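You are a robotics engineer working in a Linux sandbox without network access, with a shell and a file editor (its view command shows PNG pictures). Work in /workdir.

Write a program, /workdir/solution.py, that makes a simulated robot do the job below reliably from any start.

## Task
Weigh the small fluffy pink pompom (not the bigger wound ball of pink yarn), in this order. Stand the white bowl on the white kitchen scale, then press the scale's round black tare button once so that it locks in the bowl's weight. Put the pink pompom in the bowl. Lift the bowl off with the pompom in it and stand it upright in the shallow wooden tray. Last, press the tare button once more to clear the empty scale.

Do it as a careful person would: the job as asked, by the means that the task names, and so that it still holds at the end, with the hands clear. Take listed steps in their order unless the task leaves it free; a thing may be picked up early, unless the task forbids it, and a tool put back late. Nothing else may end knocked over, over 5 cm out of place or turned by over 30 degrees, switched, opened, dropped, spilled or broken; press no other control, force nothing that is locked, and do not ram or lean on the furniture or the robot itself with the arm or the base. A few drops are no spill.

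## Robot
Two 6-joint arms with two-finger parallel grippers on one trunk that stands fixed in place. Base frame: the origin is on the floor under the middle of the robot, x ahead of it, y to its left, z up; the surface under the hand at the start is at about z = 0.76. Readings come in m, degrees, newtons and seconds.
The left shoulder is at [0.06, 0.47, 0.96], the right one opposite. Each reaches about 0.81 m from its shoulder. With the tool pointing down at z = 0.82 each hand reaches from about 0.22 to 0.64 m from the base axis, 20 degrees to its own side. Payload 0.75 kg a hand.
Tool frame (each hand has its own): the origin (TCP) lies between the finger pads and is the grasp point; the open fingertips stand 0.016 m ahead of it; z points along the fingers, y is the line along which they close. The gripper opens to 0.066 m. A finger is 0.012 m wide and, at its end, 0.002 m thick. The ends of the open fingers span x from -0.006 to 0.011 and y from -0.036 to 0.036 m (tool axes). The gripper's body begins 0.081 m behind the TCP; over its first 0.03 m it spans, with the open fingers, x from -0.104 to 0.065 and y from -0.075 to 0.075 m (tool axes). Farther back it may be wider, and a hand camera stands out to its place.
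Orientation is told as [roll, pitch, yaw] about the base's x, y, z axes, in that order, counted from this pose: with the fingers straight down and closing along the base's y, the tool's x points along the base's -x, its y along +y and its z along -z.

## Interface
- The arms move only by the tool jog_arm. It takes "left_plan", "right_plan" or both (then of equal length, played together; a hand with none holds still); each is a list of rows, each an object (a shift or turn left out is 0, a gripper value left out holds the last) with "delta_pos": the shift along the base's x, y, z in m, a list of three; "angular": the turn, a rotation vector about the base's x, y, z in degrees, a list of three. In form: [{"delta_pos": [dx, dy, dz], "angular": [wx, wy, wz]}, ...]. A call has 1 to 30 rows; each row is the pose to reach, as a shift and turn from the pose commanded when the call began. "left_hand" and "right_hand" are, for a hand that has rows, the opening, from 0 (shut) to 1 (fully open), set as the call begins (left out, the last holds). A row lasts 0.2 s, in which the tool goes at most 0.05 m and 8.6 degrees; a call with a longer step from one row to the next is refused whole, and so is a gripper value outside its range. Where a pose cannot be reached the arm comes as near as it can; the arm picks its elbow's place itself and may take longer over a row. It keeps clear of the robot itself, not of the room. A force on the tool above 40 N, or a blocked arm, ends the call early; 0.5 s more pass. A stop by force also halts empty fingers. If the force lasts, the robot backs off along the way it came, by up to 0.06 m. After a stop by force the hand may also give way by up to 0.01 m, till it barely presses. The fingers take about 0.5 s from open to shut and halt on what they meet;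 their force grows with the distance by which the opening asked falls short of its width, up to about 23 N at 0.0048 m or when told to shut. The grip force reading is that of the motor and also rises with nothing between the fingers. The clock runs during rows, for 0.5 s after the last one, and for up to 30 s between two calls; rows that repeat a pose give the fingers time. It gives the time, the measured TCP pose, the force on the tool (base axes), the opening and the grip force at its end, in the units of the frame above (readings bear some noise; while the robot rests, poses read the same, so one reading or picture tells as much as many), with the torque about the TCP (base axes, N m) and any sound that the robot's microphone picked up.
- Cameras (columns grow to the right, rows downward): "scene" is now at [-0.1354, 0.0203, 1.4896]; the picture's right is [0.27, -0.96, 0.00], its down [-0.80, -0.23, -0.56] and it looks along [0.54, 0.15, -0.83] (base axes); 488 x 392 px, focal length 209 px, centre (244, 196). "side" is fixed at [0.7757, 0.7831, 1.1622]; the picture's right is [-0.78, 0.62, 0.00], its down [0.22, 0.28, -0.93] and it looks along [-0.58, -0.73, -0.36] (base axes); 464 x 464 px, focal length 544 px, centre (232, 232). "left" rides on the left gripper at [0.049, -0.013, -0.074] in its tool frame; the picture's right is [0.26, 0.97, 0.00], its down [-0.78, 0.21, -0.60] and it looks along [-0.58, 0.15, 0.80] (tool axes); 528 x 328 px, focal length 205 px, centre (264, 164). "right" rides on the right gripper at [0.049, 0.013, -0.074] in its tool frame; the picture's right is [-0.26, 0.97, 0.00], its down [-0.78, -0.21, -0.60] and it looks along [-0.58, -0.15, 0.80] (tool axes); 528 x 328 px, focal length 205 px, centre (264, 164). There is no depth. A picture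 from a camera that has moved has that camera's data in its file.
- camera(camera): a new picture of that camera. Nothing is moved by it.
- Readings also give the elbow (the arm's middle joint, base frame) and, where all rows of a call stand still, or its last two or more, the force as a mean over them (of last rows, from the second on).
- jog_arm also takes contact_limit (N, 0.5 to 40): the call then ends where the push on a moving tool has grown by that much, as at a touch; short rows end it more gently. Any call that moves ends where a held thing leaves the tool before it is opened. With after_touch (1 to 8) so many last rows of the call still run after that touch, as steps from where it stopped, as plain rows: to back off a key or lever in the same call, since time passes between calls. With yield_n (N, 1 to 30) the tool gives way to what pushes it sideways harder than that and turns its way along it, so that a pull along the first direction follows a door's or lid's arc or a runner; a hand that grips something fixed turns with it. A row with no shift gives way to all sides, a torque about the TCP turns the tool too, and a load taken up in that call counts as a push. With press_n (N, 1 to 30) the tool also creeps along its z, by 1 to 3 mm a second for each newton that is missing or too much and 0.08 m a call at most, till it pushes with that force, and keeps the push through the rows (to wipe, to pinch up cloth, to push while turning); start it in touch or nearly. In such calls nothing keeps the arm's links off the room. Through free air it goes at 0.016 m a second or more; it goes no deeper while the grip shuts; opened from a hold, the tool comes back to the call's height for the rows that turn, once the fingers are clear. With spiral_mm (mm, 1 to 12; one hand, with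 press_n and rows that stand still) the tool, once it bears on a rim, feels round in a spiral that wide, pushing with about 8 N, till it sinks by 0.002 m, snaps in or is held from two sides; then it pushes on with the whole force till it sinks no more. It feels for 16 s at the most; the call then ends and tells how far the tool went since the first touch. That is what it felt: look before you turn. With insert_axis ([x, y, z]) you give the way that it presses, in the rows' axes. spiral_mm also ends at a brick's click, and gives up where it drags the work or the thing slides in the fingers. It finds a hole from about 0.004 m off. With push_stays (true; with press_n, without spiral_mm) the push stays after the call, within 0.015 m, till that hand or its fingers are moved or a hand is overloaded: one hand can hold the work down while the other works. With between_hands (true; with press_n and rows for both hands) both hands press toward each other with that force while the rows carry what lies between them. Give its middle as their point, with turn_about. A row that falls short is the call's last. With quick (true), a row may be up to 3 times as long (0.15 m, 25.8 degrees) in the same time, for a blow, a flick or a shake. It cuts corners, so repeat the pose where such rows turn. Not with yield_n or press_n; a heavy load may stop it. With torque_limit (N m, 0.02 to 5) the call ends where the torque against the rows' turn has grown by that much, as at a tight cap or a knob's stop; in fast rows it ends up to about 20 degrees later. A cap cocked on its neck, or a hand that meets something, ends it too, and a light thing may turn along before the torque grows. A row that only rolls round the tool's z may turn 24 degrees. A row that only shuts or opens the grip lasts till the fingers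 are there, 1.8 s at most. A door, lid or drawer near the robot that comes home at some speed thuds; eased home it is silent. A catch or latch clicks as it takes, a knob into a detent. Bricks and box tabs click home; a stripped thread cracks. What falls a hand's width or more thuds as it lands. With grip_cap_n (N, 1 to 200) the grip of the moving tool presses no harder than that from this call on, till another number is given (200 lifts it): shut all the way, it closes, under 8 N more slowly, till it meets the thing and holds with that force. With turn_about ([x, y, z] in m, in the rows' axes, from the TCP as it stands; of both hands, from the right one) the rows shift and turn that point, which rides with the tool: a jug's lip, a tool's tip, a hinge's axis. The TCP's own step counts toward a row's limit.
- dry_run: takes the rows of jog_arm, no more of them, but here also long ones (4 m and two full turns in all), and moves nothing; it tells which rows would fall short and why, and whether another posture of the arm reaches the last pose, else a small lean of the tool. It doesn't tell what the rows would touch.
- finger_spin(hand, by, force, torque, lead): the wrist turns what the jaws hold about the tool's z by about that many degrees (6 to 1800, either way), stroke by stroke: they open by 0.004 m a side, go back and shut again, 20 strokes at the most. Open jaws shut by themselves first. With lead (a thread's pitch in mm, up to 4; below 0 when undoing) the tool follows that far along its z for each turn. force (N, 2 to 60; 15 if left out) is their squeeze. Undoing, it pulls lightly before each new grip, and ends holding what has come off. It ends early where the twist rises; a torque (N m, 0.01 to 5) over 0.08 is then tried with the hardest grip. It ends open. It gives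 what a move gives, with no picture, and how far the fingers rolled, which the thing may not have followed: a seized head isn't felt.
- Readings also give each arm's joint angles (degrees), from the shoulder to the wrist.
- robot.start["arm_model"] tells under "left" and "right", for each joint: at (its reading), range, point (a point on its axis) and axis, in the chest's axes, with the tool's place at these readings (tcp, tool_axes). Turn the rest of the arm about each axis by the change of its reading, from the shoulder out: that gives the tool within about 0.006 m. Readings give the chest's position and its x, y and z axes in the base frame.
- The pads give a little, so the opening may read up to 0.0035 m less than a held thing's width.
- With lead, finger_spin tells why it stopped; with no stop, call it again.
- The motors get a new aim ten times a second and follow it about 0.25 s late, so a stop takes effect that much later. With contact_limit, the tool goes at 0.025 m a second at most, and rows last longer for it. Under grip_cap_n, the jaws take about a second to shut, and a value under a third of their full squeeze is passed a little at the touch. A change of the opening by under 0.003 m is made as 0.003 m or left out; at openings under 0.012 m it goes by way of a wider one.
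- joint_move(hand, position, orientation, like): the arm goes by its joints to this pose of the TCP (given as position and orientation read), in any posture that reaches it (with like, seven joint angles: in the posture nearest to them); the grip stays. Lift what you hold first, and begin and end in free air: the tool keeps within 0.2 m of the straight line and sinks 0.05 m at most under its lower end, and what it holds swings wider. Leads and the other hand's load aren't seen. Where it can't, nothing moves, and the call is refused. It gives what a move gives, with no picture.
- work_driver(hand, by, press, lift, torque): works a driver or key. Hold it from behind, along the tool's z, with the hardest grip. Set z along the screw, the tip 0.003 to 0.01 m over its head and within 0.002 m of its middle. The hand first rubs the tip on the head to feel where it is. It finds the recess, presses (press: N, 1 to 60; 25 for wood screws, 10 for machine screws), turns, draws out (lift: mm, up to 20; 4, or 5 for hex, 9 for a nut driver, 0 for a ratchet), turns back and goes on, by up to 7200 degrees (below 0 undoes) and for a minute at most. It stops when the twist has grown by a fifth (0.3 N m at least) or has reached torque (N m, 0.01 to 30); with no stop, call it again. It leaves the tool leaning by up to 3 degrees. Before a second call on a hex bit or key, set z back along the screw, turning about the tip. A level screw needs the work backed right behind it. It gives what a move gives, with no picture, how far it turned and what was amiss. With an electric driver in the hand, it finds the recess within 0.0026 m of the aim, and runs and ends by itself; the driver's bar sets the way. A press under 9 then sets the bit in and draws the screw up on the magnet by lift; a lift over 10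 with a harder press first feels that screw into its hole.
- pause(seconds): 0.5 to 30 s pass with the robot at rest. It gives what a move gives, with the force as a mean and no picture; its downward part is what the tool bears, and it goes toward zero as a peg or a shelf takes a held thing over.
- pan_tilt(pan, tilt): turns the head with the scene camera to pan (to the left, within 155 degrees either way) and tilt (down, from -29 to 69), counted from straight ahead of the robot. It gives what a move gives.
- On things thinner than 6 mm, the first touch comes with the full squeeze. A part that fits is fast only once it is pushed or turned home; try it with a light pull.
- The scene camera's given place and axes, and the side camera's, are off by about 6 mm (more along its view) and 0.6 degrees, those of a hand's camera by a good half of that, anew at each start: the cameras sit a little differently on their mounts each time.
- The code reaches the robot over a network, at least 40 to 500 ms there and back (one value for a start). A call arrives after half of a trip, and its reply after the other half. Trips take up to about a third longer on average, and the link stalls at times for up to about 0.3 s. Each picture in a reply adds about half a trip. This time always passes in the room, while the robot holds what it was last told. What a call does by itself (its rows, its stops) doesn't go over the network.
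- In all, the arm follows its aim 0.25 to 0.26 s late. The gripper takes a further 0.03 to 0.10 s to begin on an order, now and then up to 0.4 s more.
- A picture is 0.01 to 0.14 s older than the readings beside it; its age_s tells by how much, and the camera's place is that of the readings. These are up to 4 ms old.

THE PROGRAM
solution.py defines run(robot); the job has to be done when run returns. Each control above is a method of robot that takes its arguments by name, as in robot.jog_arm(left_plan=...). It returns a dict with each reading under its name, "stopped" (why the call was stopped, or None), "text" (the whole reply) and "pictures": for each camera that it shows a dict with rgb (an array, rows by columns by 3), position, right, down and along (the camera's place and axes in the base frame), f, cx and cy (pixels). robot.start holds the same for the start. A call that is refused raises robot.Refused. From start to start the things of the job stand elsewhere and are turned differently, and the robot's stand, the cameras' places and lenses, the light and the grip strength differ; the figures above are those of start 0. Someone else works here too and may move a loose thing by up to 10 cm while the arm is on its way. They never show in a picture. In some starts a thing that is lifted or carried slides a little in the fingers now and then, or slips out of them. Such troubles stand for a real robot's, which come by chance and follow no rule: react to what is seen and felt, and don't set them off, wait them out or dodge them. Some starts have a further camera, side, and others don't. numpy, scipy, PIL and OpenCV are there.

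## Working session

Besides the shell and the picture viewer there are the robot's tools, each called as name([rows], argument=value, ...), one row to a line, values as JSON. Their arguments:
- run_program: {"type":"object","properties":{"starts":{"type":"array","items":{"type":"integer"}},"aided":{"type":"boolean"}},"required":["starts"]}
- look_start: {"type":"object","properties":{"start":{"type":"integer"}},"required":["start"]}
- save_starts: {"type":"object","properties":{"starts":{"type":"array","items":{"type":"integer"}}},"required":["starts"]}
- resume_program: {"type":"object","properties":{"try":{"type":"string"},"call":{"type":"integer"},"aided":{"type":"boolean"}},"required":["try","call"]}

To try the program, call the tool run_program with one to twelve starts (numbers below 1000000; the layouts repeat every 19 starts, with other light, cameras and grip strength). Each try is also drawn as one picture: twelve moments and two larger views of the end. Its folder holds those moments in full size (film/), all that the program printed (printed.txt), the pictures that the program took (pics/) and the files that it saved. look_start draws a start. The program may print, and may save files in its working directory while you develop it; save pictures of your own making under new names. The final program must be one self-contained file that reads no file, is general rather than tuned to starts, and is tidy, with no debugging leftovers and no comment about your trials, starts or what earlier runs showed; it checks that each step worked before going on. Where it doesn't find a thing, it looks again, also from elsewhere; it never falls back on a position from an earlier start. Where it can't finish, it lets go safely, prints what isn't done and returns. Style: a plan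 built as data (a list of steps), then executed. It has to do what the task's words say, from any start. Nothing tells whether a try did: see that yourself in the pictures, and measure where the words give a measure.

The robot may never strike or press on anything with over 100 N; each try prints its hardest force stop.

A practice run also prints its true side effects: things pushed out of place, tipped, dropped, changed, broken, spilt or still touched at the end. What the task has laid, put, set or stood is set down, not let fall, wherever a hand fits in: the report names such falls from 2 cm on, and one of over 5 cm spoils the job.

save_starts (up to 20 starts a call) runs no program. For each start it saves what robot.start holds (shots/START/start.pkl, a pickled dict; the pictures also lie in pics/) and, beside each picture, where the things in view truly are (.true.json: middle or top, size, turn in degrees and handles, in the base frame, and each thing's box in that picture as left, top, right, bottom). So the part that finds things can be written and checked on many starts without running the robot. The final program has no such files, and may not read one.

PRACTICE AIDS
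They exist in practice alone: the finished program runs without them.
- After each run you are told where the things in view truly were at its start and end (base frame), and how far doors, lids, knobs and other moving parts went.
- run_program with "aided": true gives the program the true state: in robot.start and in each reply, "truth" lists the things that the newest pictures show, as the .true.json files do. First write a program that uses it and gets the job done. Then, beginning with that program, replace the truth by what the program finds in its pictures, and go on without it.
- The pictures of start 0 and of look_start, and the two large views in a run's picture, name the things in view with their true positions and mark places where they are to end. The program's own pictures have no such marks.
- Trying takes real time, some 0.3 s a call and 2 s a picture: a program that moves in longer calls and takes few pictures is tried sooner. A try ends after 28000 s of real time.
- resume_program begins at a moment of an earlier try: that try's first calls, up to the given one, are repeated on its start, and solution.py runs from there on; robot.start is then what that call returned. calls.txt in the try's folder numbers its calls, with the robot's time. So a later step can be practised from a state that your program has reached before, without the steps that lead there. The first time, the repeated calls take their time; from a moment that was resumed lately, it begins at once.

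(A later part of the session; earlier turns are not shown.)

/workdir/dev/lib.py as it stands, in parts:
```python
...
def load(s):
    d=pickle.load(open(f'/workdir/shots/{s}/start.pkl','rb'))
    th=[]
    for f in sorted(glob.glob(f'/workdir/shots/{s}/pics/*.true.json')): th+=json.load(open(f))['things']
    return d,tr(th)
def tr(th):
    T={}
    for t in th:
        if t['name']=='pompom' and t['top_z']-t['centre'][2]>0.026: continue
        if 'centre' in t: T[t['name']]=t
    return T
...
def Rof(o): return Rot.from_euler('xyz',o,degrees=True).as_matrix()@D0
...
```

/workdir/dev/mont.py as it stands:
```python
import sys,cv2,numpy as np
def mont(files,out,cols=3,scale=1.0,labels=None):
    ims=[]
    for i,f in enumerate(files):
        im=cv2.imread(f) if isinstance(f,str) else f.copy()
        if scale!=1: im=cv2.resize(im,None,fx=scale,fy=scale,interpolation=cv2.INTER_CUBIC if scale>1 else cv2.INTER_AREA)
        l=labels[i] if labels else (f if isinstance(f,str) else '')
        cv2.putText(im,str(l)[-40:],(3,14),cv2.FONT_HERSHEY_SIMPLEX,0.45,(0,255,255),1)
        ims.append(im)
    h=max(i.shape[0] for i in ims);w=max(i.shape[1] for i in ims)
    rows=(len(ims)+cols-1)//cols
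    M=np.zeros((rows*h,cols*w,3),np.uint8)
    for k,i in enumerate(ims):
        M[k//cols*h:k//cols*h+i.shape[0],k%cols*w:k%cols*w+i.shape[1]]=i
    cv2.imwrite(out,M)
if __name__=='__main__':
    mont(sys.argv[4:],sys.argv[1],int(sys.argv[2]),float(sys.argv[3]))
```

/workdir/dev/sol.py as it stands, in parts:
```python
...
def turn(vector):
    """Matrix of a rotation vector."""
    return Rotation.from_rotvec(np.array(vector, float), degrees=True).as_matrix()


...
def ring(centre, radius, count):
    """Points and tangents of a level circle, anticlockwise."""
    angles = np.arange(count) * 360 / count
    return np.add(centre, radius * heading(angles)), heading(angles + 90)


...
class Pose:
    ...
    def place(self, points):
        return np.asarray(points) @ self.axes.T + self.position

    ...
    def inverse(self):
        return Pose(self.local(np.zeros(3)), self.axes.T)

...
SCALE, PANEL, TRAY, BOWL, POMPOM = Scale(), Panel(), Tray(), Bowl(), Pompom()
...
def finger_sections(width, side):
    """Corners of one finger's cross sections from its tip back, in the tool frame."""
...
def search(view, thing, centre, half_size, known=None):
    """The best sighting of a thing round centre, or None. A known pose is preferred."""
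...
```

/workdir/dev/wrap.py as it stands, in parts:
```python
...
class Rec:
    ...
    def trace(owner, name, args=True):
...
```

View /tmp/v.png

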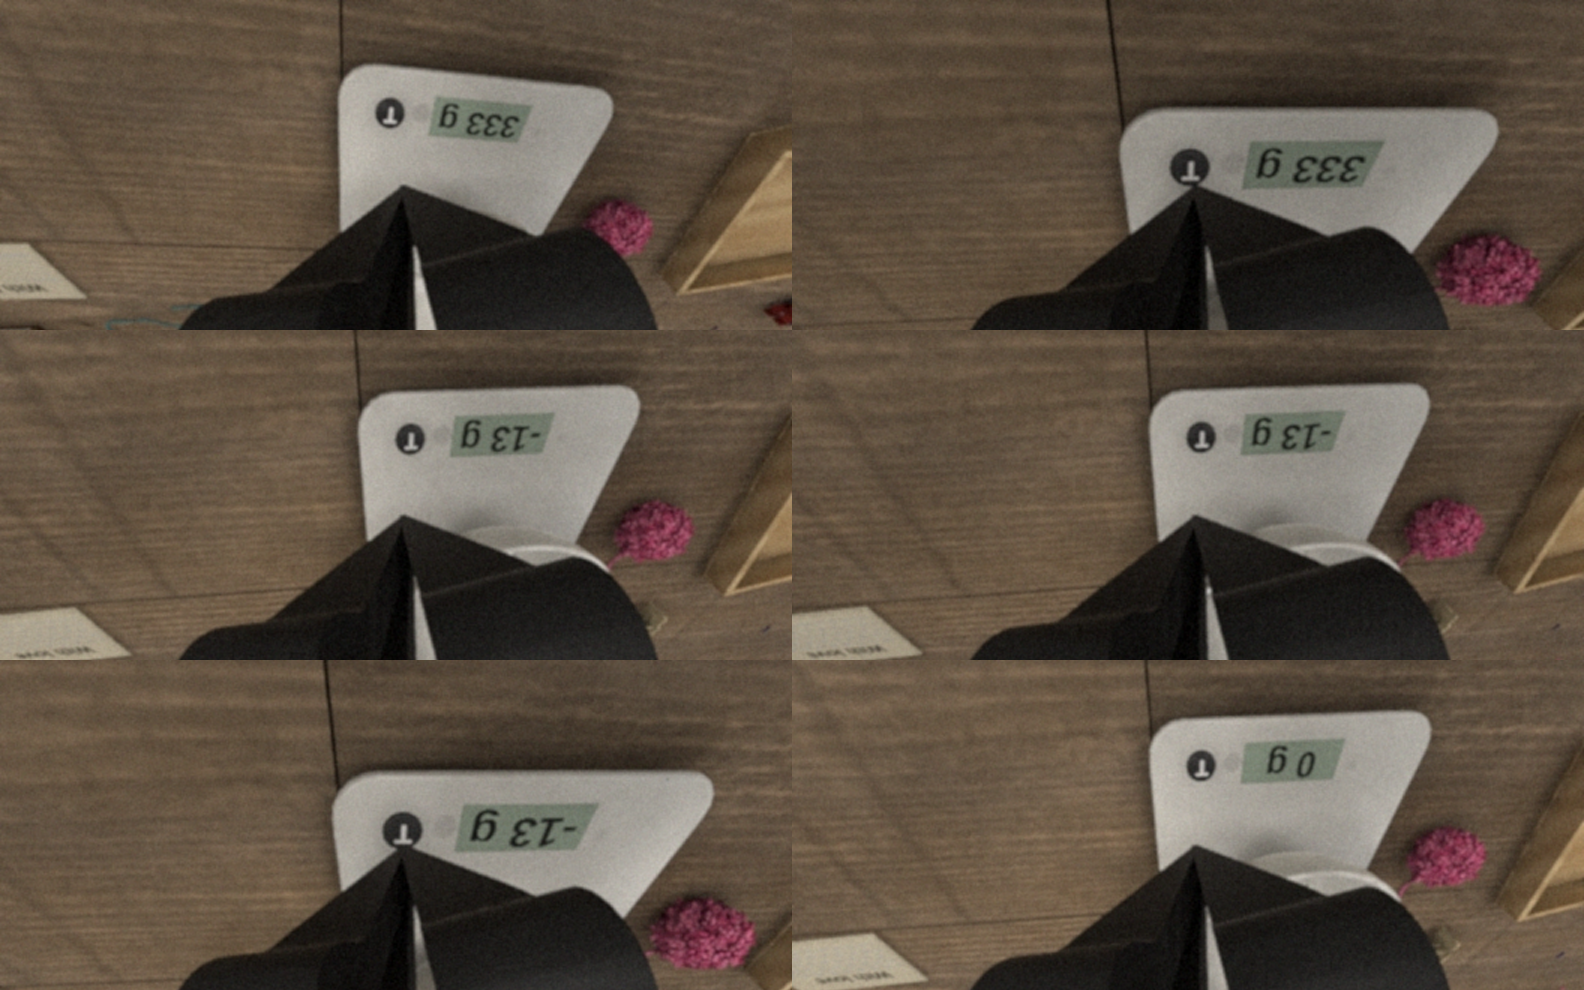

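```bash
cd /workdir && cat > dev/press.py <<'EOF'
import sys,glob,pickle,re,numpy as np
sys.path.insert(0,'/workdir/dev'); import sol as S
from lib import Rof
rows=[]
for d in sorted(sum((glob.glob('/workdir/runs/%s*'%a) for a in sys.argv[1:]),[])):
    try: s,log=pickle.load(open(d+'/rec.pkl','rb'))
    except Exception: continue
    last=None
    for l in open(d+'/trace.txt'):
        m=re.search(r"search scale's button = S\(\[(.*?)\] yaw(\S+)",l)
        if m: last=S.Pose(np.array(m[1].split(),float),S.turn(float(m[2])*S.UP)); n=0
        if 'contact_limit' in l:
            n+=1
            if 'click' in l:
                i=int(l.split()[0]); kw,r=log[i-1][1:]; h='left' if 'left_plan' in kw else 'right'
                P=S.Pose(np.array(r[h+'_position']),Rof(r[h+'_orientation'])); e=(P.place(S.FINGERTIP)-last.place(S.SCALE.button))*1000
                rows.append([*e,P.tilt,n]); 
                if np.hypot(*e[:2])>5 or '-v' in sys.argv: print(d.split('/')[-1],i,h,np.round(e,1),'lean',round(180-P.tilt),'calls',n,r[h+'_ft_force'])
R=np.array(rows); print(len(R),'mean',np.round(R[:,:3].mean(0),1),'sd',np.round(R[:,:3].std(0),1),'lean',np.round(np.percentile(180-R[:,3],[0,50,100])),'calls',np.bincount(R[:,4].astype(int)))
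EOF
python3 dev/press.py 008 009 011 012 013 014
```

```text
008_start11 128 right [ 1.8  5.1 -2.4] lean 1 calls 1 [1.4, 0.4, 1.1]
009_start10 124 right [ 5.2  0.4 -1.9] lean 2 calls 1 [1.9, 2.2, 1.6]
009_start12 46 right [ 2.2 -5.6 -2.4] lean 7 calls 1 [7.1, 8.6, 0.6]
012_start10 206 right [ 4.9  2.7 -1.3] lean 2 calls 1 [-3.9, -5.0, 0.9]
012_start6 46 right [ 0.7  5.6 -2.7] lean 9 calls 1 [0.5, -0.5, 1.1]
012_start8 92 right [-3.2  4.5 -2.4] lean 8 calls 1 [-2.8, -2.1, -0.6]
012_start8 175 right [-5.4  3.2 -1.9] lean 1 calls 1 [0.0, 0.7, 2.4]
013_start10 48 right [ 6.3  2.3 -0.7] lean 10 calls 1 [-4.2, -5.9, -0.1]
013_start10 172 right [ 5.4 -0.3 -2.3] lean 2 calls 1 [0.5, -1.0, 0.2]
013_start14 62 right [1.7 5.1 0.5] lean 2 calls 1 [-5.0, -8.2, -0.9]
013_start14 172 right [ 3.5  4.1 -0.7] lean 3 calls 1 [-3.3, -5.5, -1.0]
014_start1 46 right [-7.1 -1.9 -1.7] lean 7 calls 1 [-4.2, -4.4, -2.6]
014_start11 167 right [ 3.3  4.1 -2.7] lean 1 calls 1 [-0.8, 0.3, 0.5]
014_start12 158 right [ 2.3 -4.4 -0.8] lean 2 calls 1 [-3.6, -5.4, 0.7]
014_start13 60 right [ 4.   5.6 -0. ] lean 10 calls 1 [-6.8, -11.8, 0.4]
014_start4 155 left [ 5.  -3.  -2.8] lean 2 calls 2 [4.6, -8.0, 4.2]
014_start8 85 right [-1.5  8.4 -1.2] lean 9 calls 1 [-3.9, -5.4, -0.9]
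014_start9 90 right [ 4.5 -3.6 -2.5] lean 9 calls 1 [1.6, 1.2, 1.3]
014_start9 176 right [ 6.   4.2 -2.2] lean 3 calls 2 [0.2, 0.6, 0.6]
79 mean [ 0.3  0.9 -1.9] sd [2.9 2.7 0.6] lean [ 0.  2. 10.] calls [ 0 62 10  7]
```

```bash
cd /workdir && cat > dev/press2.py <<'EOF'
import sys,glob,pickle,re,numpy as np
sys.path.insert(0,'/workdir/dev'); import sol as S
from lib import Rof,tr
rows=[]
sec=[np.linspace(a,b,8).reshape(-1,3) for side in (1,-1) for a,b in zip(S.finger_sections(0,side)[:-1],S.finger_sections(0,side)[1:])]
F=np.concatenate(sec); B=np.array([[x,y,-0.081] for x in np.linspace(-0.104,0.065,30) for y in np.linspace(-0.075,0.075,26)])
rim=S.ring([0,0,0.067],0.075,180)[0]
for d in sorted(sum((glob.glob('/workdir/runs/%s*'%a) for a in sys.argv[1:]),[])):
    try: s,log=pickle.load(open(d+'/rec.pkl','rb'))
    except Exception: continue
    for l in open(d+'/trace.txt'):
        m=re.search(r"search scale's button = S\(\[(.*?)\] yaw(\S+) tilt\S+ slant\[(.*?)\]",l)
        if m: last=S.Pose(np.array(m[1].split(),float),S.turn(float(m[2])*S.UP)); sl=np.array(m[3].split(),float)
        if 'contact_limit' in l and 'click' in l:
            i=int(l.split()[0]); kw,r=log[i-1][1:]; h='left' if 'left_plan' in kw else 'right'
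            T={}
            for x in log[:i]: T.update(tr(x[2].get('truth',[])))
            if T['cereal bowl']['centre'][2]<0.805: continue
            P=S.Pose(np.array(r[h+'_position']),S.turn([*-sl,0])@Rof(r[h+'_orientation']))
            sc=T['kitchen scale']; W=S.Pose(np.array(sc['centre'])-0.009*S.UP,S.turn((sc['yaw']+90)*S.UP))@last.inverse@P
            R=rim+np.array(T['cereal bowl']['centre'])-0.034*S.UP
            dist=lambda X: np.linalg.norm(W.place(X)[:,None]-R,axis=2).min()*1000
            rows.append((dist(F),dist(B),d.split('/')[-1],i,np.round(S.Rotation.from_matrix(W.axes@S.FINGERS_DOWN).as_euler('xyz',degrees=True)),T['cereal bowl']['centre'][:2]))
for r in sorted(rows,key=lambda r:min(r[:2]))[:8]+[r for r in rows if r[2]=='014_start8']: print('%.0f %.0f'%r[:2],*r[2:])
EOF
python3 dev/press2.py 008 009 011 012 013 014; python3 -c "
import json,glob
for t in json.load(open(glob.glob('/workdir/shots/0/pics/*scene*.true.json')[0]))['things']:
    if 'scale' in t['name']: print(t)"
```

```text
19 31 009_start10 51 [ 1. -0. 29.] [0.458, -0.001]
20 28 008_start0 50 [-2. -1. 14.] [0.457, 0.055]
20 31 009_start18 43 [  0.   0. -15.] [0.464, 0.054]
20 35 014_start9 90 [ 6. -6. 15.] [0.453, -0.004]
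20 35 013_start10 48 [ 7. -5. 14.] [0.455, 0.002]
20 35 014_start12 50 [ 5. -5. 15.] [0.448, -0.002]
21 34 012_start10 49 [ 5. -4. 14.] [0.454, 0.001]
21 31 014_start4 48 [  0.  -1. -59.] [0.452, 0.053]
24 37 014_start8 85 [ 5. -7. 16.] [0.45, -0.001]
25 36 014_start8 107 [ 4. -6. 16.] [0.45, -0.001]
{'name': 'kitchen scale pan', 'top': [0.448, 0.05, 0.778], 'size': [0.146, 0.14], 'yaw': -90.0}
{'name': 'kitchen scale tare button', 'centre': [0.344, -0.005, 0.779], 'handles': [[0.344, -0.005, 0.781]], 'moves': 'slides', 'axis': [0.0, 0.0, -1.0], 'now': -0.0, 'shut_open': [0.0, 0.002]}
{'name': 'kitchen scale', 'centre': [0.43, 0.05, 0.769], 'size': [0.17, 0.22, 0.018], 'yaw': -90.0, 'tilt': 0, 'foot_top_z': [0.76, 0.778], 'box': [246, 159, 293, 205]}
```

```bash
cd /workdir && wc -l src/*.py && cat src/g_steps.py
```

```text
  140 src/a_head.py
  106 src/b_things.py
  141 src/c_view.py
  114 src/d_fit.py
  162 src/e_hand.py
  112 src/f_table.py
  231 src/g_steps.py
 1006 total


# ---------------------------------------------------------------- the actions

def rim_grips(hand, bowl):
    """Poses, with costs, that pinch the bowl's wall, the fingers lying along it."""
    outward = bearing(bowl.position - hand.shoulder)
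    return [(bowl @ Pose(0.051 * UP - 0.070 * heading(outward + swing),
                         leaning(outward + swing + 90 * hand.side, 19, outward + swing)), (swing / 80) ** 2)
            for swing in range(-170, 181, 10)]


def top_grips(hand, point):
    """Poses, with costs, that come down on a point from above."""
    outward = bearing(point - hand.shoulder)
    return [(Pose(point, leaning(yaw, lean, outward)), (lean / 20) ** 2 + (yaw / 120) ** 2)
            for yaw, lean in product(range(-135, 136, 15), (0, 8, 14, 20))]


def aim(sighting, grip):
    """The hand's pose for a grip that is given in a sighted thing's frame."""
    return Pose(sighting.pose.place(grip.position), sighting.apparent.axes @ grip.axes)


def home_in(hand, thing, pose, grip, standoffs, opening=None, slack=0.06):
    """Close in on a grip along the fingers' line, sighting the thing at each standoff."""
    sighting, view = Sighting(pose, pose, 0, 0), None
    for standoff in standoffs:
        hand.move(aim(sighting, grip).backed(standoff), opening)
        sighting, view = hand.spot(thing, sighting.pose, slack)
        slack = 0.02
        if level_gap(aim(sighting, grip).backed(standoff).position, hand.pose.position) > 0.01:
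            hand.move(aim(sighting, grip).backed(standoff))
    return sighting, view


def enter(hand, thing, sighting, grip):
    """Go the last way in, and make sure that the thing lies between the fingers."""
    target = aim(sighting, grip)
    for _ in range(2):
        if hand.move(target, pace=SLOW_PACE) > 0.014:
            raise Setback(f"something is in the way to the {thing.name}")
        target = replace(target, position=aim(hand.spot(thing, sighting.pose, 0.02)[0], grip).position)
        if length(target.position - hand.pose.position) < 0.009:
            return
    raise Setback(f"the fingers don't get round the {thing.name}")


def take_bowl(table, hand):
    """Pinch the bowl's rim. Returns the grip, and the bowl's pose in the arm's readings."""
    bowl = table.poses[BOWL]
    grip = bowl.inverse @ table.choose(hand, rim_grips(hand, bowl), RIM_OPENING, ignore=[BOWL])
    sighting = home_in(hand, BOWL, bowl, grip, (0.11, 0.055), RIM_OPENING)[0]
    enter(hand, BOWL, sighting, grip)
    hand.grasp(BOWL, FULL_GRIP)
    return grip, sighting.pose


def droop(hand, grip):
    """How much lower the carried bowl hangs than its grip was meant to hold it."""
    if hand.tighten():
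        view = hand.look()
        meant = hand.pose @ grip.inverse
        sighting = fit(view, BOWL, meant, (0.004, 0.006, 0.1, 7), tries=16)
        if sighting.score > 0.6 and level_gap(sighting.apparent.position, meant.position) < 0.03:
            return max(0.0, (meant.position - sighting.apparent.position)[2])
    hand.trail = [hand.pose]
    raise Setback("the bowl hangs loose in the fingers")


def carry(hand, grip, target):
    """Take the bowl level to a pose, in short stretches so that a slide is felt in time."""
    start, width, lift = hand.pose, None, 0.0
    shift, rotation = hand.way_to(target)
    for share in np.linspace(0, 1, 2 + int(length(shift) / STRETCH))[1:]:
        if width is None or abs(hand.width - width) > 0.0005 or not hand.firm:
            before, lift, width = lift, droop(hand, grip), hand.width
            if lift > before + 0.006:
                hand.move(hand.pose.shifted((lift - before) * UP), pace=CARRY_PACE)
        place = start.position + share * shift
        hand.move(Pose(np.array([*place[:2], target.position[2] + lift]), turn(share * rotation) @ start.axes),
                  pace=CARRY_PACE, tolerance=0.03 if share < 1 else 0.005)


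def stand_bowl(table, base):
    start, seat = table.poses[BOWL], Pose(table.poses[base].place(base.seat))
    hand = table.handiest(rim_grips, start, seat)
    ignore = [BOWL, POMPOM] if table.seated(POMPOM, BOWL) else [BOWL]
    end = table.choose(hand, rim_grips(hand, seat), RIM_OPENING, ignore)
    path = np.linspace(start.position, seat.position, 12)[:, None] * [1, 1, 0] + BOWL.hull[::3]
    height = next((z for z in TABLE + np.arange(0.05, 0.1, 0.005)
                   if table.clearance(path.reshape(-1, 3) + z * UP, ignore) > 0.024), TABLE + 0.1)

    grip, bowl = take_bowl(table, hand)
    offset = bowl.position - start.position                 # from the head's view to the arm's readings
    upright = bowl.inverse @ hand.pose
    swing = turn((bearing(end.axes[:, 1]) - bearing(upright.axes[:, 1])) * UP)
    lifted = Pose(np.array([*start.position[:2], height]) + offset) @ upright
    hand.move(hand.pose.shifted((height - start.position[2]) * UP), pace=CARRY_PACE)
    if bowl.tilt >= LEAST_TILT:
        hand.move(lifted, pace=CARRY_PACE)
    for _ in range(4):
        over = Pose(np.array([*seat.position[:2], height]) + offset, swing) @ upright
        carry(hand, grip, over)
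        lift = droop(hand, grip)
        carried = Pose(hand.pose.position - swing @ upright.position - offset - lift * UP)
        way = table.seat_from(carried, base)
        if way is None:
            break
        seat = Pose(np.array([*(carried.position + way)[:2], seat.position[2]]))
        if length(way) < 0.012:
            break
    if hand.lower(Pose(seat.position + offset + lift * UP, swing) @ upright) > 0.025:
        raise Setback(f"the bowl doesn't get down on the {base.name}")
    hand.release()


def lay_pompom(table, base):
    pompom, bowl = table.poses[POMPOM], table.poses[base]
    opening, above = (IN_BOWL_OPENING, 0.010) if table.seated(POMPOM, base) else (FULL_OPENING, 0.003)
    middle = pompom.place((POMPOM.radius + above) * UP)
    inside = bowl.place(base.seat + (POMPOM.radius + above + 0.004) * UP)
    hand = table.handiest(top_grips, middle, inside)
    grip = pompom.inverse @ table.choose(hand, top_grips(hand, middle), opening, ignore=[POMPOM])
    drop = bowl.inverse @ table.choose(hand, top_grips(hand, inside), IN_BOWL_OPENING, ignore=[POMPOM])

    sighting = home_in(hand, POMPOM, pompom, grip, (0.14, 0.06), opening)[0]
    enter(hand, POMPOM, sighting, grip)
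    hand.grasp(POMPOM, SOFT_GRIP)
    hand.move(hand.pose.backed(inside[2] + 0.085 - hand.pose.position[2]), pace=0.02, tolerance=0.01)
    bowl = bowl.shifted(sighting.pose.position - pompom.position)
    sighting = home_in(hand, base, bowl, drop, (0.085, 0.05))[0]
    if hand.lower(aim(sighting, drop)) > 0.014:
        raise Setback("the pompom doesn't get down into the bowl")
    hand.release()


def tare(table):
    """Press the button once, unless the display shows that the scale is cleared already."""
    scale = table.poses[SCALE]
    button = scale.place(SCALE.button)
    hand = table.handiest(top_grips, button)
    pose = table.choose(hand, top_grips(hand, button), 0.0, ignore=[SCALE])
    grip = scale.inverse @ pose @ Pose(-FINGERTIP)

    sighting, view = home_in(hand, PANEL, scale, grip, [0.10], opening=0.0)
    if shows_zero(view, sighting):
        return
    sighting = home_in(hand, PANEL, sighting.pose, grip, [0.035], slack=0.02)[0]
    clicked = any("click" in hand.jog(aim(sighting, grip).backed(-0.035), pace=0.005, contact_limit=force)["text"]
                  for force in (8, 12, 18, 28))
    hand.move(aim(sighting, grip).backed(0.10), tolerance=0.01)
    for _ in range(3):
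        table.robot.pause(seconds=1.0)
        view = hand.look()
        zero = shows_zero(view, search(view, PANEL, sighting.pose.position, (0.03, 0.03), sighting.pose))
        if zero or (clicked and zero is None):
            return
    raise Setback("the display doesn't show zero")


def shows_zero(view, panel):
    """Whether the display's text is down to one digit; None where it can't be read."""
    width = text_width(view, panel.apparent) if panel else None
    return None if width is None else 0.02 < width < 0.036


# ------------------------------------------------------------------- the plan

@dataclass
class Step:
    text: str
    place: tuple = ()           # (thing, where it is to be put); empty for a press of the button
    given: tuple = ()           # such pairs that must still hold from the steps before


PLAN = [
    Step("stand the bowl on the scale", place=(BOWL, SCALE)),
    Step("tare the scale with the bowl on it", given=((BOWL, SCALE),)),
    Step("put the pompom in the bowl", place=(POMPOM, BOWL), given=((BOWL, SCALE),)),
    Step("stand the bowl in the tray", place=(BOWL, TRAY), given=((POMPOM, BOWL),)),
    Step("clear the empty scale", given=((BOWL, TRAY), (POMPOM, BOWL))),
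]
ATTEMPTS = 6


def put(table, thing, base, needed):
    (stand_bowl if thing is BOWL else lay_pompom)(table, base)
    table.survey(*needed)
    if not table.seated(thing, base):
        raise Setback(f"the {thing.name} hasn't ended in its place")


def attempt(table, step):
    needed = {*(step.place or [SCALE]), *sum(step.given, ())}
    table.survey(*needed)
    for thing, base in step.given:
        if not table.seated(thing, base):
            put(table, thing, base, needed)
    if step.place:
        put(table, *step.place, needed)
    else:
        tare(table)


def stand_clear(table, problems):
    """Set down what the hands hold, and take them away from the things."""
    for hand in table.hands:
        for action in (hand.put_back, hand.release, hand.park):
            try:
                if hand.load or action == hand.park:
                    action()
            except problems as problem:
                print(f"While standing clear: {problem}.")


def run(robot):
    table, problems = Table(robot), (Setback, robot.Refused)
    for number, step in enumerate(PLAN):
        for _ in range(ATTEMPTS):
            try:
                attempt(table, step)
                break
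            except problems as problem:
                print(f"Trying to {step.text}: {problem}.")
                stand_clear(table, problems)
        else:
            print("Not done: " + "; ".join(rest.text for rest in PLAN[number:]) + ".")
            return
        print(f"Done: {step.text}.")
    stand_clear(table, problems)
```

```bash
cd /workdir && cat src/e_hand.py src/f_table.py
```

```text
# ------------------------------------------------------------------ the hands

class Setback(Exception):
    """Something went wrong that a fresh look and another attempt may mend."""


class Hand:
    """One arm with its gripper and camera. Poses are in the arm's own readings."""

    def __init__(self, robot, name):
        self.robot, self.name = robot, name
        self.side = 1 if name == "left" else -1
        self.shoulder = np.array([0.06, 0.47 * self.side, 0.96])
        self.rest = Pose(np.array([0.30, 0.42 * self.side, 1.05]), FINGERS_DOWN)
        self.note(robot.start)
        self.load = None                            # what the fingers hold
        self.trail = []                             # the way that the load has come
        self.first_grip = None                      # width and squeeze as the load was taken
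        self.misled = []                            # poses from which a thing wasn't found
        view = View(robot.start["pictures"][name])
        self.mount = self.pose.inverse @ view.camera
        self.camera_error = self.calibrate(view)

    def note(self, reply):
        turned = Rotation.from_euler("xyz", reply[f"{self.name}_orientation"], degrees=True)
        self.pose = Pose(np.array(reply[f"{self.name}_position"], float), turned.as_matrix() @ FINGERS_DOWN)
        self.width, self.squeeze = reply[f"{self.name}_width"], reply[f"{self.name}_finger_force"]

    def calibrate(self, view):
        """How far the camera sits from its given place, judged by the fingers in its picture."""
        points, tangents = finger_edges(self.width)
        view.pivot = self.pose.position
        fits = [align(view, lambda error: (self.pose.place(points - error), tangents @ self.pose.axes.T),
                      start, np.zeros(3), [0.003] * 3, (14, 12, 10, 8, 5, 3, 2, 1.5))
                for start in [(0, 0, 0), *product((-0.003, 0.003), repeat=3)]]
        error, score, _ = max(fits, key=lambda result: result[1])
        return error if score > 0.6 else np.zeros(3)

    def look(self):
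        view = View(self.robot.camera(camera=self.name)["pictures"][self.name])
        self.pose = view.camera @ self.mount.inverse
        view.camera = view.camera.shifted(self.pose.axes @ self.camera_error)
        view.pivot = self.pose.position
        for side in (1, -1):
            for near, far in pairwise(finger_sections(self.width, side)):
                view.hide(self.pose.place([*near, *far]))
        if self.load is POMPOM:
            view.hide(self.pose.place(list(product((-0.022, 0.022), (-0.012, 0.012), (-0.02, 0.026)))))
        return view

    def spot(self, thing, guess, slack):
        """Sight a thing within slack of a guess. Returns the sighting and the view."""
        view = self.look()
        sighting = search(view, thing, guess.position, (slack, slack), guess)
        if not sighting or level_gap(sighting.pose.position, guess.position) > slack:
            self.misled.append(self.pose)
            raise Setback(f"the {thing.name} isn't where it was")
        return sighting, view

    def way_to(self, target):
        return target.position - self.pose.position, turn_vector(target.axes @ self.pose.axes.T)

    def jog(self, target, opening=None, pace=0.03, wait=0, **limits):
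        """One call toward a pose. Returns its reply; only a touch that was asked for may stop it."""
        shift, rotation = self.way_to(target)
        count = int(np.clip(np.ceil(max(length(shift) / pace, length(rotation) / 6)), 1, 30 - wait))
        shares = np.minimum(np.arange(1, count + wait + 1) / count, 1)
        order = {f"{self.name}_plan": [{"delta_pos": (share * shift).tolist(),
                                        "angular": (share * rotation).tolist()} for share in shares]}
        if opening is not None:
            order[f"{self.name}_hand"] = opening / FULL_OPENING
        reply = self.robot.jog_arm(**order, **limits)
        self.note(reply)
        if self.load and self.width < 0.002:
            thing, self.load = self.load, None
            raise Setback(f"the {thing.name} has left the fingers")
        if reply["stopped"] and "as much as was asked" not in reply["stopped"]:
            raise Setback(reply["stopped"])
        return reply

    def grasp(self, thing, force):
        self.load, self.trail = thing, []
        self.jog(self.pose, 0.0, wait=7, grip_cap_n=force)
        if self.width > 0.025:
            raise Setback(f"the fingers haven't closed on the {thing.name}")
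        self.first_grip = self.width, self.squeeze

    @property
    def firm(self):
        width, squeeze = self.first_grip
        return abs(self.width / width - 1) < 0.35 and self.squeeze > 0.7 * squeeze

    def tighten(self):
        """Shut the fingers again if their grip has loosened. Returns whether it is firm."""
        for _ in range(4):
            if not self.firm:
                self.jog(self.pose, 0.0, wait=3)
        return self.firm

    def release(self):
        opening, self.load = (RIM_OPENING if self.load is BOWL else IN_BOWL_OPENING), None
        self.jog(self.pose, opening, wait=4, grip_cap_n=FULL_GRIP)

    def move(self, target, opening=None, pace=0.03, tolerance=0.004):
        """Go to a pose, making up for what the joints' friction holds back. Returns the miss."""
        if self.load:
            self.trail.append(self.pose)
        made_up = 0.0
        for _ in range(3):
            self.jog(target, opening, pace)
            miss = length(target.position - self.pose.position)
            made_up += miss
            if miss > 0.045:
                raise Setback(f"the {self.name} hand doesn't get where it should")
            if miss < tolerance or made_up > 0.04:
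                break
        return miss

    def lower(self, target):
        """Bring the load down to about this pose; the bowl goes on until it bears. Returns the miss."""
        if self.load is not BOWL:
            return self.move(target, pace=SLOW_PACE)
        self.move(target.shifted(0.008 * UP), pace=SLOW_PACE, tolerance=0.006)
        for _ in range(4):
            height = self.pose.position[2]
            self.jog(self.pose, wait=20, press_n=4, insert_axis=[0, 0, -1])
            if height - self.pose.position[2] < 0.02:
                break
        return length(target.position - self.pose.position)

    def put_back(self):
        """Return the load by the way it came and set it down where it was taken."""
        self.jog(self.pose, wait=4)
        trail = self.trail[:]
        for pose in reversed(trail[1:]):
            self.move(pose, pace=CARRY_PACE, tolerance=0.01)
        if trail:
            self.lower(trail[0])
        self.release()

    def park(self):
        """Draw back along the fingers until clear of the things, then go to rest."""
        if self.pose.position[2] < 0.89:
            self.jog(self.pose.backed(0.93 - self.pose.position[2]))
        if length(self.rest.position - self.pose.position) > 0.04:
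            self.jog(self.rest, FULL_OPENING, pace=0.04)

    def strain(self, pose):
        """A cost for poses in which the arm is stretched, folded, or its wrist straight or twisted."""
        wrist = pose.backed(WRIST).position - self.shoulder
        stretch, out = length(wrist) / ARM, heading(bearing(wrist))
        slope = np.arcsin(unit(wrist)[2]) - np.arccos(min(stretch, 1))
        bend = angle_between(np.cos(slope) * out + np.sin(slope) * UP, pose.axes[:, 2])
        return (40 * max(0, stretch - 0.92) + 20 * max(0, 0.3 - stretch) + max(0, 35 - bend) / 10
                + (angle_between(-pose.axes[:, 0], out) / 120) ** 4)

    def reaches(self, *poses):
        rows = [{"delta_pos": shift.tolist(), "angular": rotation.tolist()}
                for shift, rotation in map(self.way_to, poses)]
        return "fall short" not in self.robot.dry_run(**{f"{self.name}_plan": rows})["text"]


# ------------------------------------------------------ what stands where

class Table:
    """The things' poses as last seen from afar, and the robot that looks at them."""
    middle, half_size = np.array([0.43, 0.0, TABLE]), (0.27, 0.72)

    def __init__(self, robot):
        self.robot = robot
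        self.hands = [Hand(robot, name) for name in ("right", "left")]
        self.poses = {}

    def scene(self):
        return View(self.robot.camera(camera="scene")["pictures"]["scene"])

    def viewpoints(self):
        """Pictures of the table: from the head, turned several ways, and then from the hands."""
        for hand in self.hands:
            hand.park()
        for pan in (0, 25, -25):
            self.robot.pan_tilt(pan=pan, tilt=58)
            yield self.scene()
        for hand, (x, y) in product(self.hands, ((0.30, 0.40), (0.30, 0.14), (0.45, 0.20))):
            hand.jog(Pose(np.array([x, y * hand.side, 1.0]), FINGERS_DOWN), FULL_OPENING)
            view = hand.look()
            hand.jog(hand.rest)
            yield view

    def survey(self, *needed):
        """Find the things afresh, looking from one place after another until the needed ones show."""
        seen = set()
        for view in self.viewpoints():
            found = {}
            for thing in (BOWL, SCALE, TRAY, POMPOM):
                sighting = search(view, thing, self.middle, self.half_size, self.poses.get(thing))
                if sighting:
                    found[thing] = sighting.pose
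                    view.hide(sighting.apparent.place(thing.hull), margin=1)
            for thing in (SCALE, TRAY, BOWL, POMPOM):
                if thing in found and thing not in seen:
                    self.poses[thing] = self.settled(thing, found[thing], view)
                    seen.add(thing)
            if seen.issuperset(needed):
                return
        raise Setback("can't find the " + " or the ".join(t.name for t in needed if t not in seen))

    def settled(self, thing, pose, view):
        """Slide a pose along the line of sight until the thing stands on what is under it."""
        top = pose.place(thing.height * UP)
        bases = {BOWL: (SCALE, TRAY), POMPOM: (BOWL, SCALE, TRAY)}.get(thing, ())
        for base in [*filter(self.poses.get, bases), None]:
            level = self.poses[base].place(base.seat)[2] if base else TABLE
            moved = pose.shifted(view.at_height(top - view.camera.position, level + thing.height) - top)
            if not base or (2 * np.abs(self.poses[base].local(moved.position)[:2]) < base.top).all():
                return moved

    def seated(self, thing, base):
        """Whether a thing stands in its place on or in another."""
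        if thing not in self.poses:
            return False
        offset = self.poses[base].local(self.poses[thing].position) - base.seat
        return (np.abs(offset[:2]) < base.play).all() and self.poses[thing].tilt < LEAST_TILT

    def clearance(self, points, ignore=()):
        """How near these points come to the things."""
        return min((thing.distance(pose.local(points)).min() for thing, pose in self.poses.items()
                    if thing not in ignore), default=1.0)

    def choose(self, hand, options, opening, ignore=()):
        """Of the options (pose, cost), the reachable pose that is easiest and has room round it.

        A way of approach from which nothing was found before gives way to another.
        """
        points = gripper_points(opening)

        def whole_cost(option):
            pose, cost = option
            swept = np.concatenate([pose.backed(back).place(points) for back in (0, 0.03)])
            room = min(self.clearance(swept, ignore), swept[:, 2].min() - TABLE + 0.02)
            tried = sum(length(other.local(pose.position)[:2]) < 0.04
                        and length(turn_vector(pose.axes @ other.axes.T)) < 30 for other in hand.misled)
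            return cost + hand.strain(pose) + 150 * max(0, 0.02 - room) + 0.5 * tried

        for pose, _ in sorted(options, key=whole_cost)[:12]:
            if hand.reaches(pose.backed(0.1), pose):
                return pose
        raise Setback(f"the {hand.name} hand doesn't reach there")

    def handiest(self, options, *places):
        """The hand whose options at all these places are nearest and strain it least."""
        def effort(hand, place):
            return min(cost + hand.strain(pose) + 2 * level_gap(pose.position, hand.shoulder)
                       for pose, cost in options(hand, place))

        return min(self.hands, key=lambda hand: sum(effort(hand, place) for place in places))

    def seat_from(self, bowl, base):
        """The level way from the carried bowl to its seat as the head sees them, or None."""
        view = self.scene()
        view.hide_dark()
        carried = search(view, BOWL, bowl.position, (0.04, 0.04), bowl)
        if not carried or carried.pose.tilt >= LEAST_TILT:
            return None
        view.hide(carried.pose.place(BOWL.hull), margin=1)
        known = self.poses[base]
        sighting = search(view, base, known.position, (0.12, 0.12), known)
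        if not sighting:
            return None
        top = carried.pose.place(BOWL.height * UP)
        top = view.at_height(top - view.camera.position, bowl.position[2] + BOWL.height)
        return (self.settled(base, sighting.pose, view).place(base.seat) - top) * [1, 1, 0]
```

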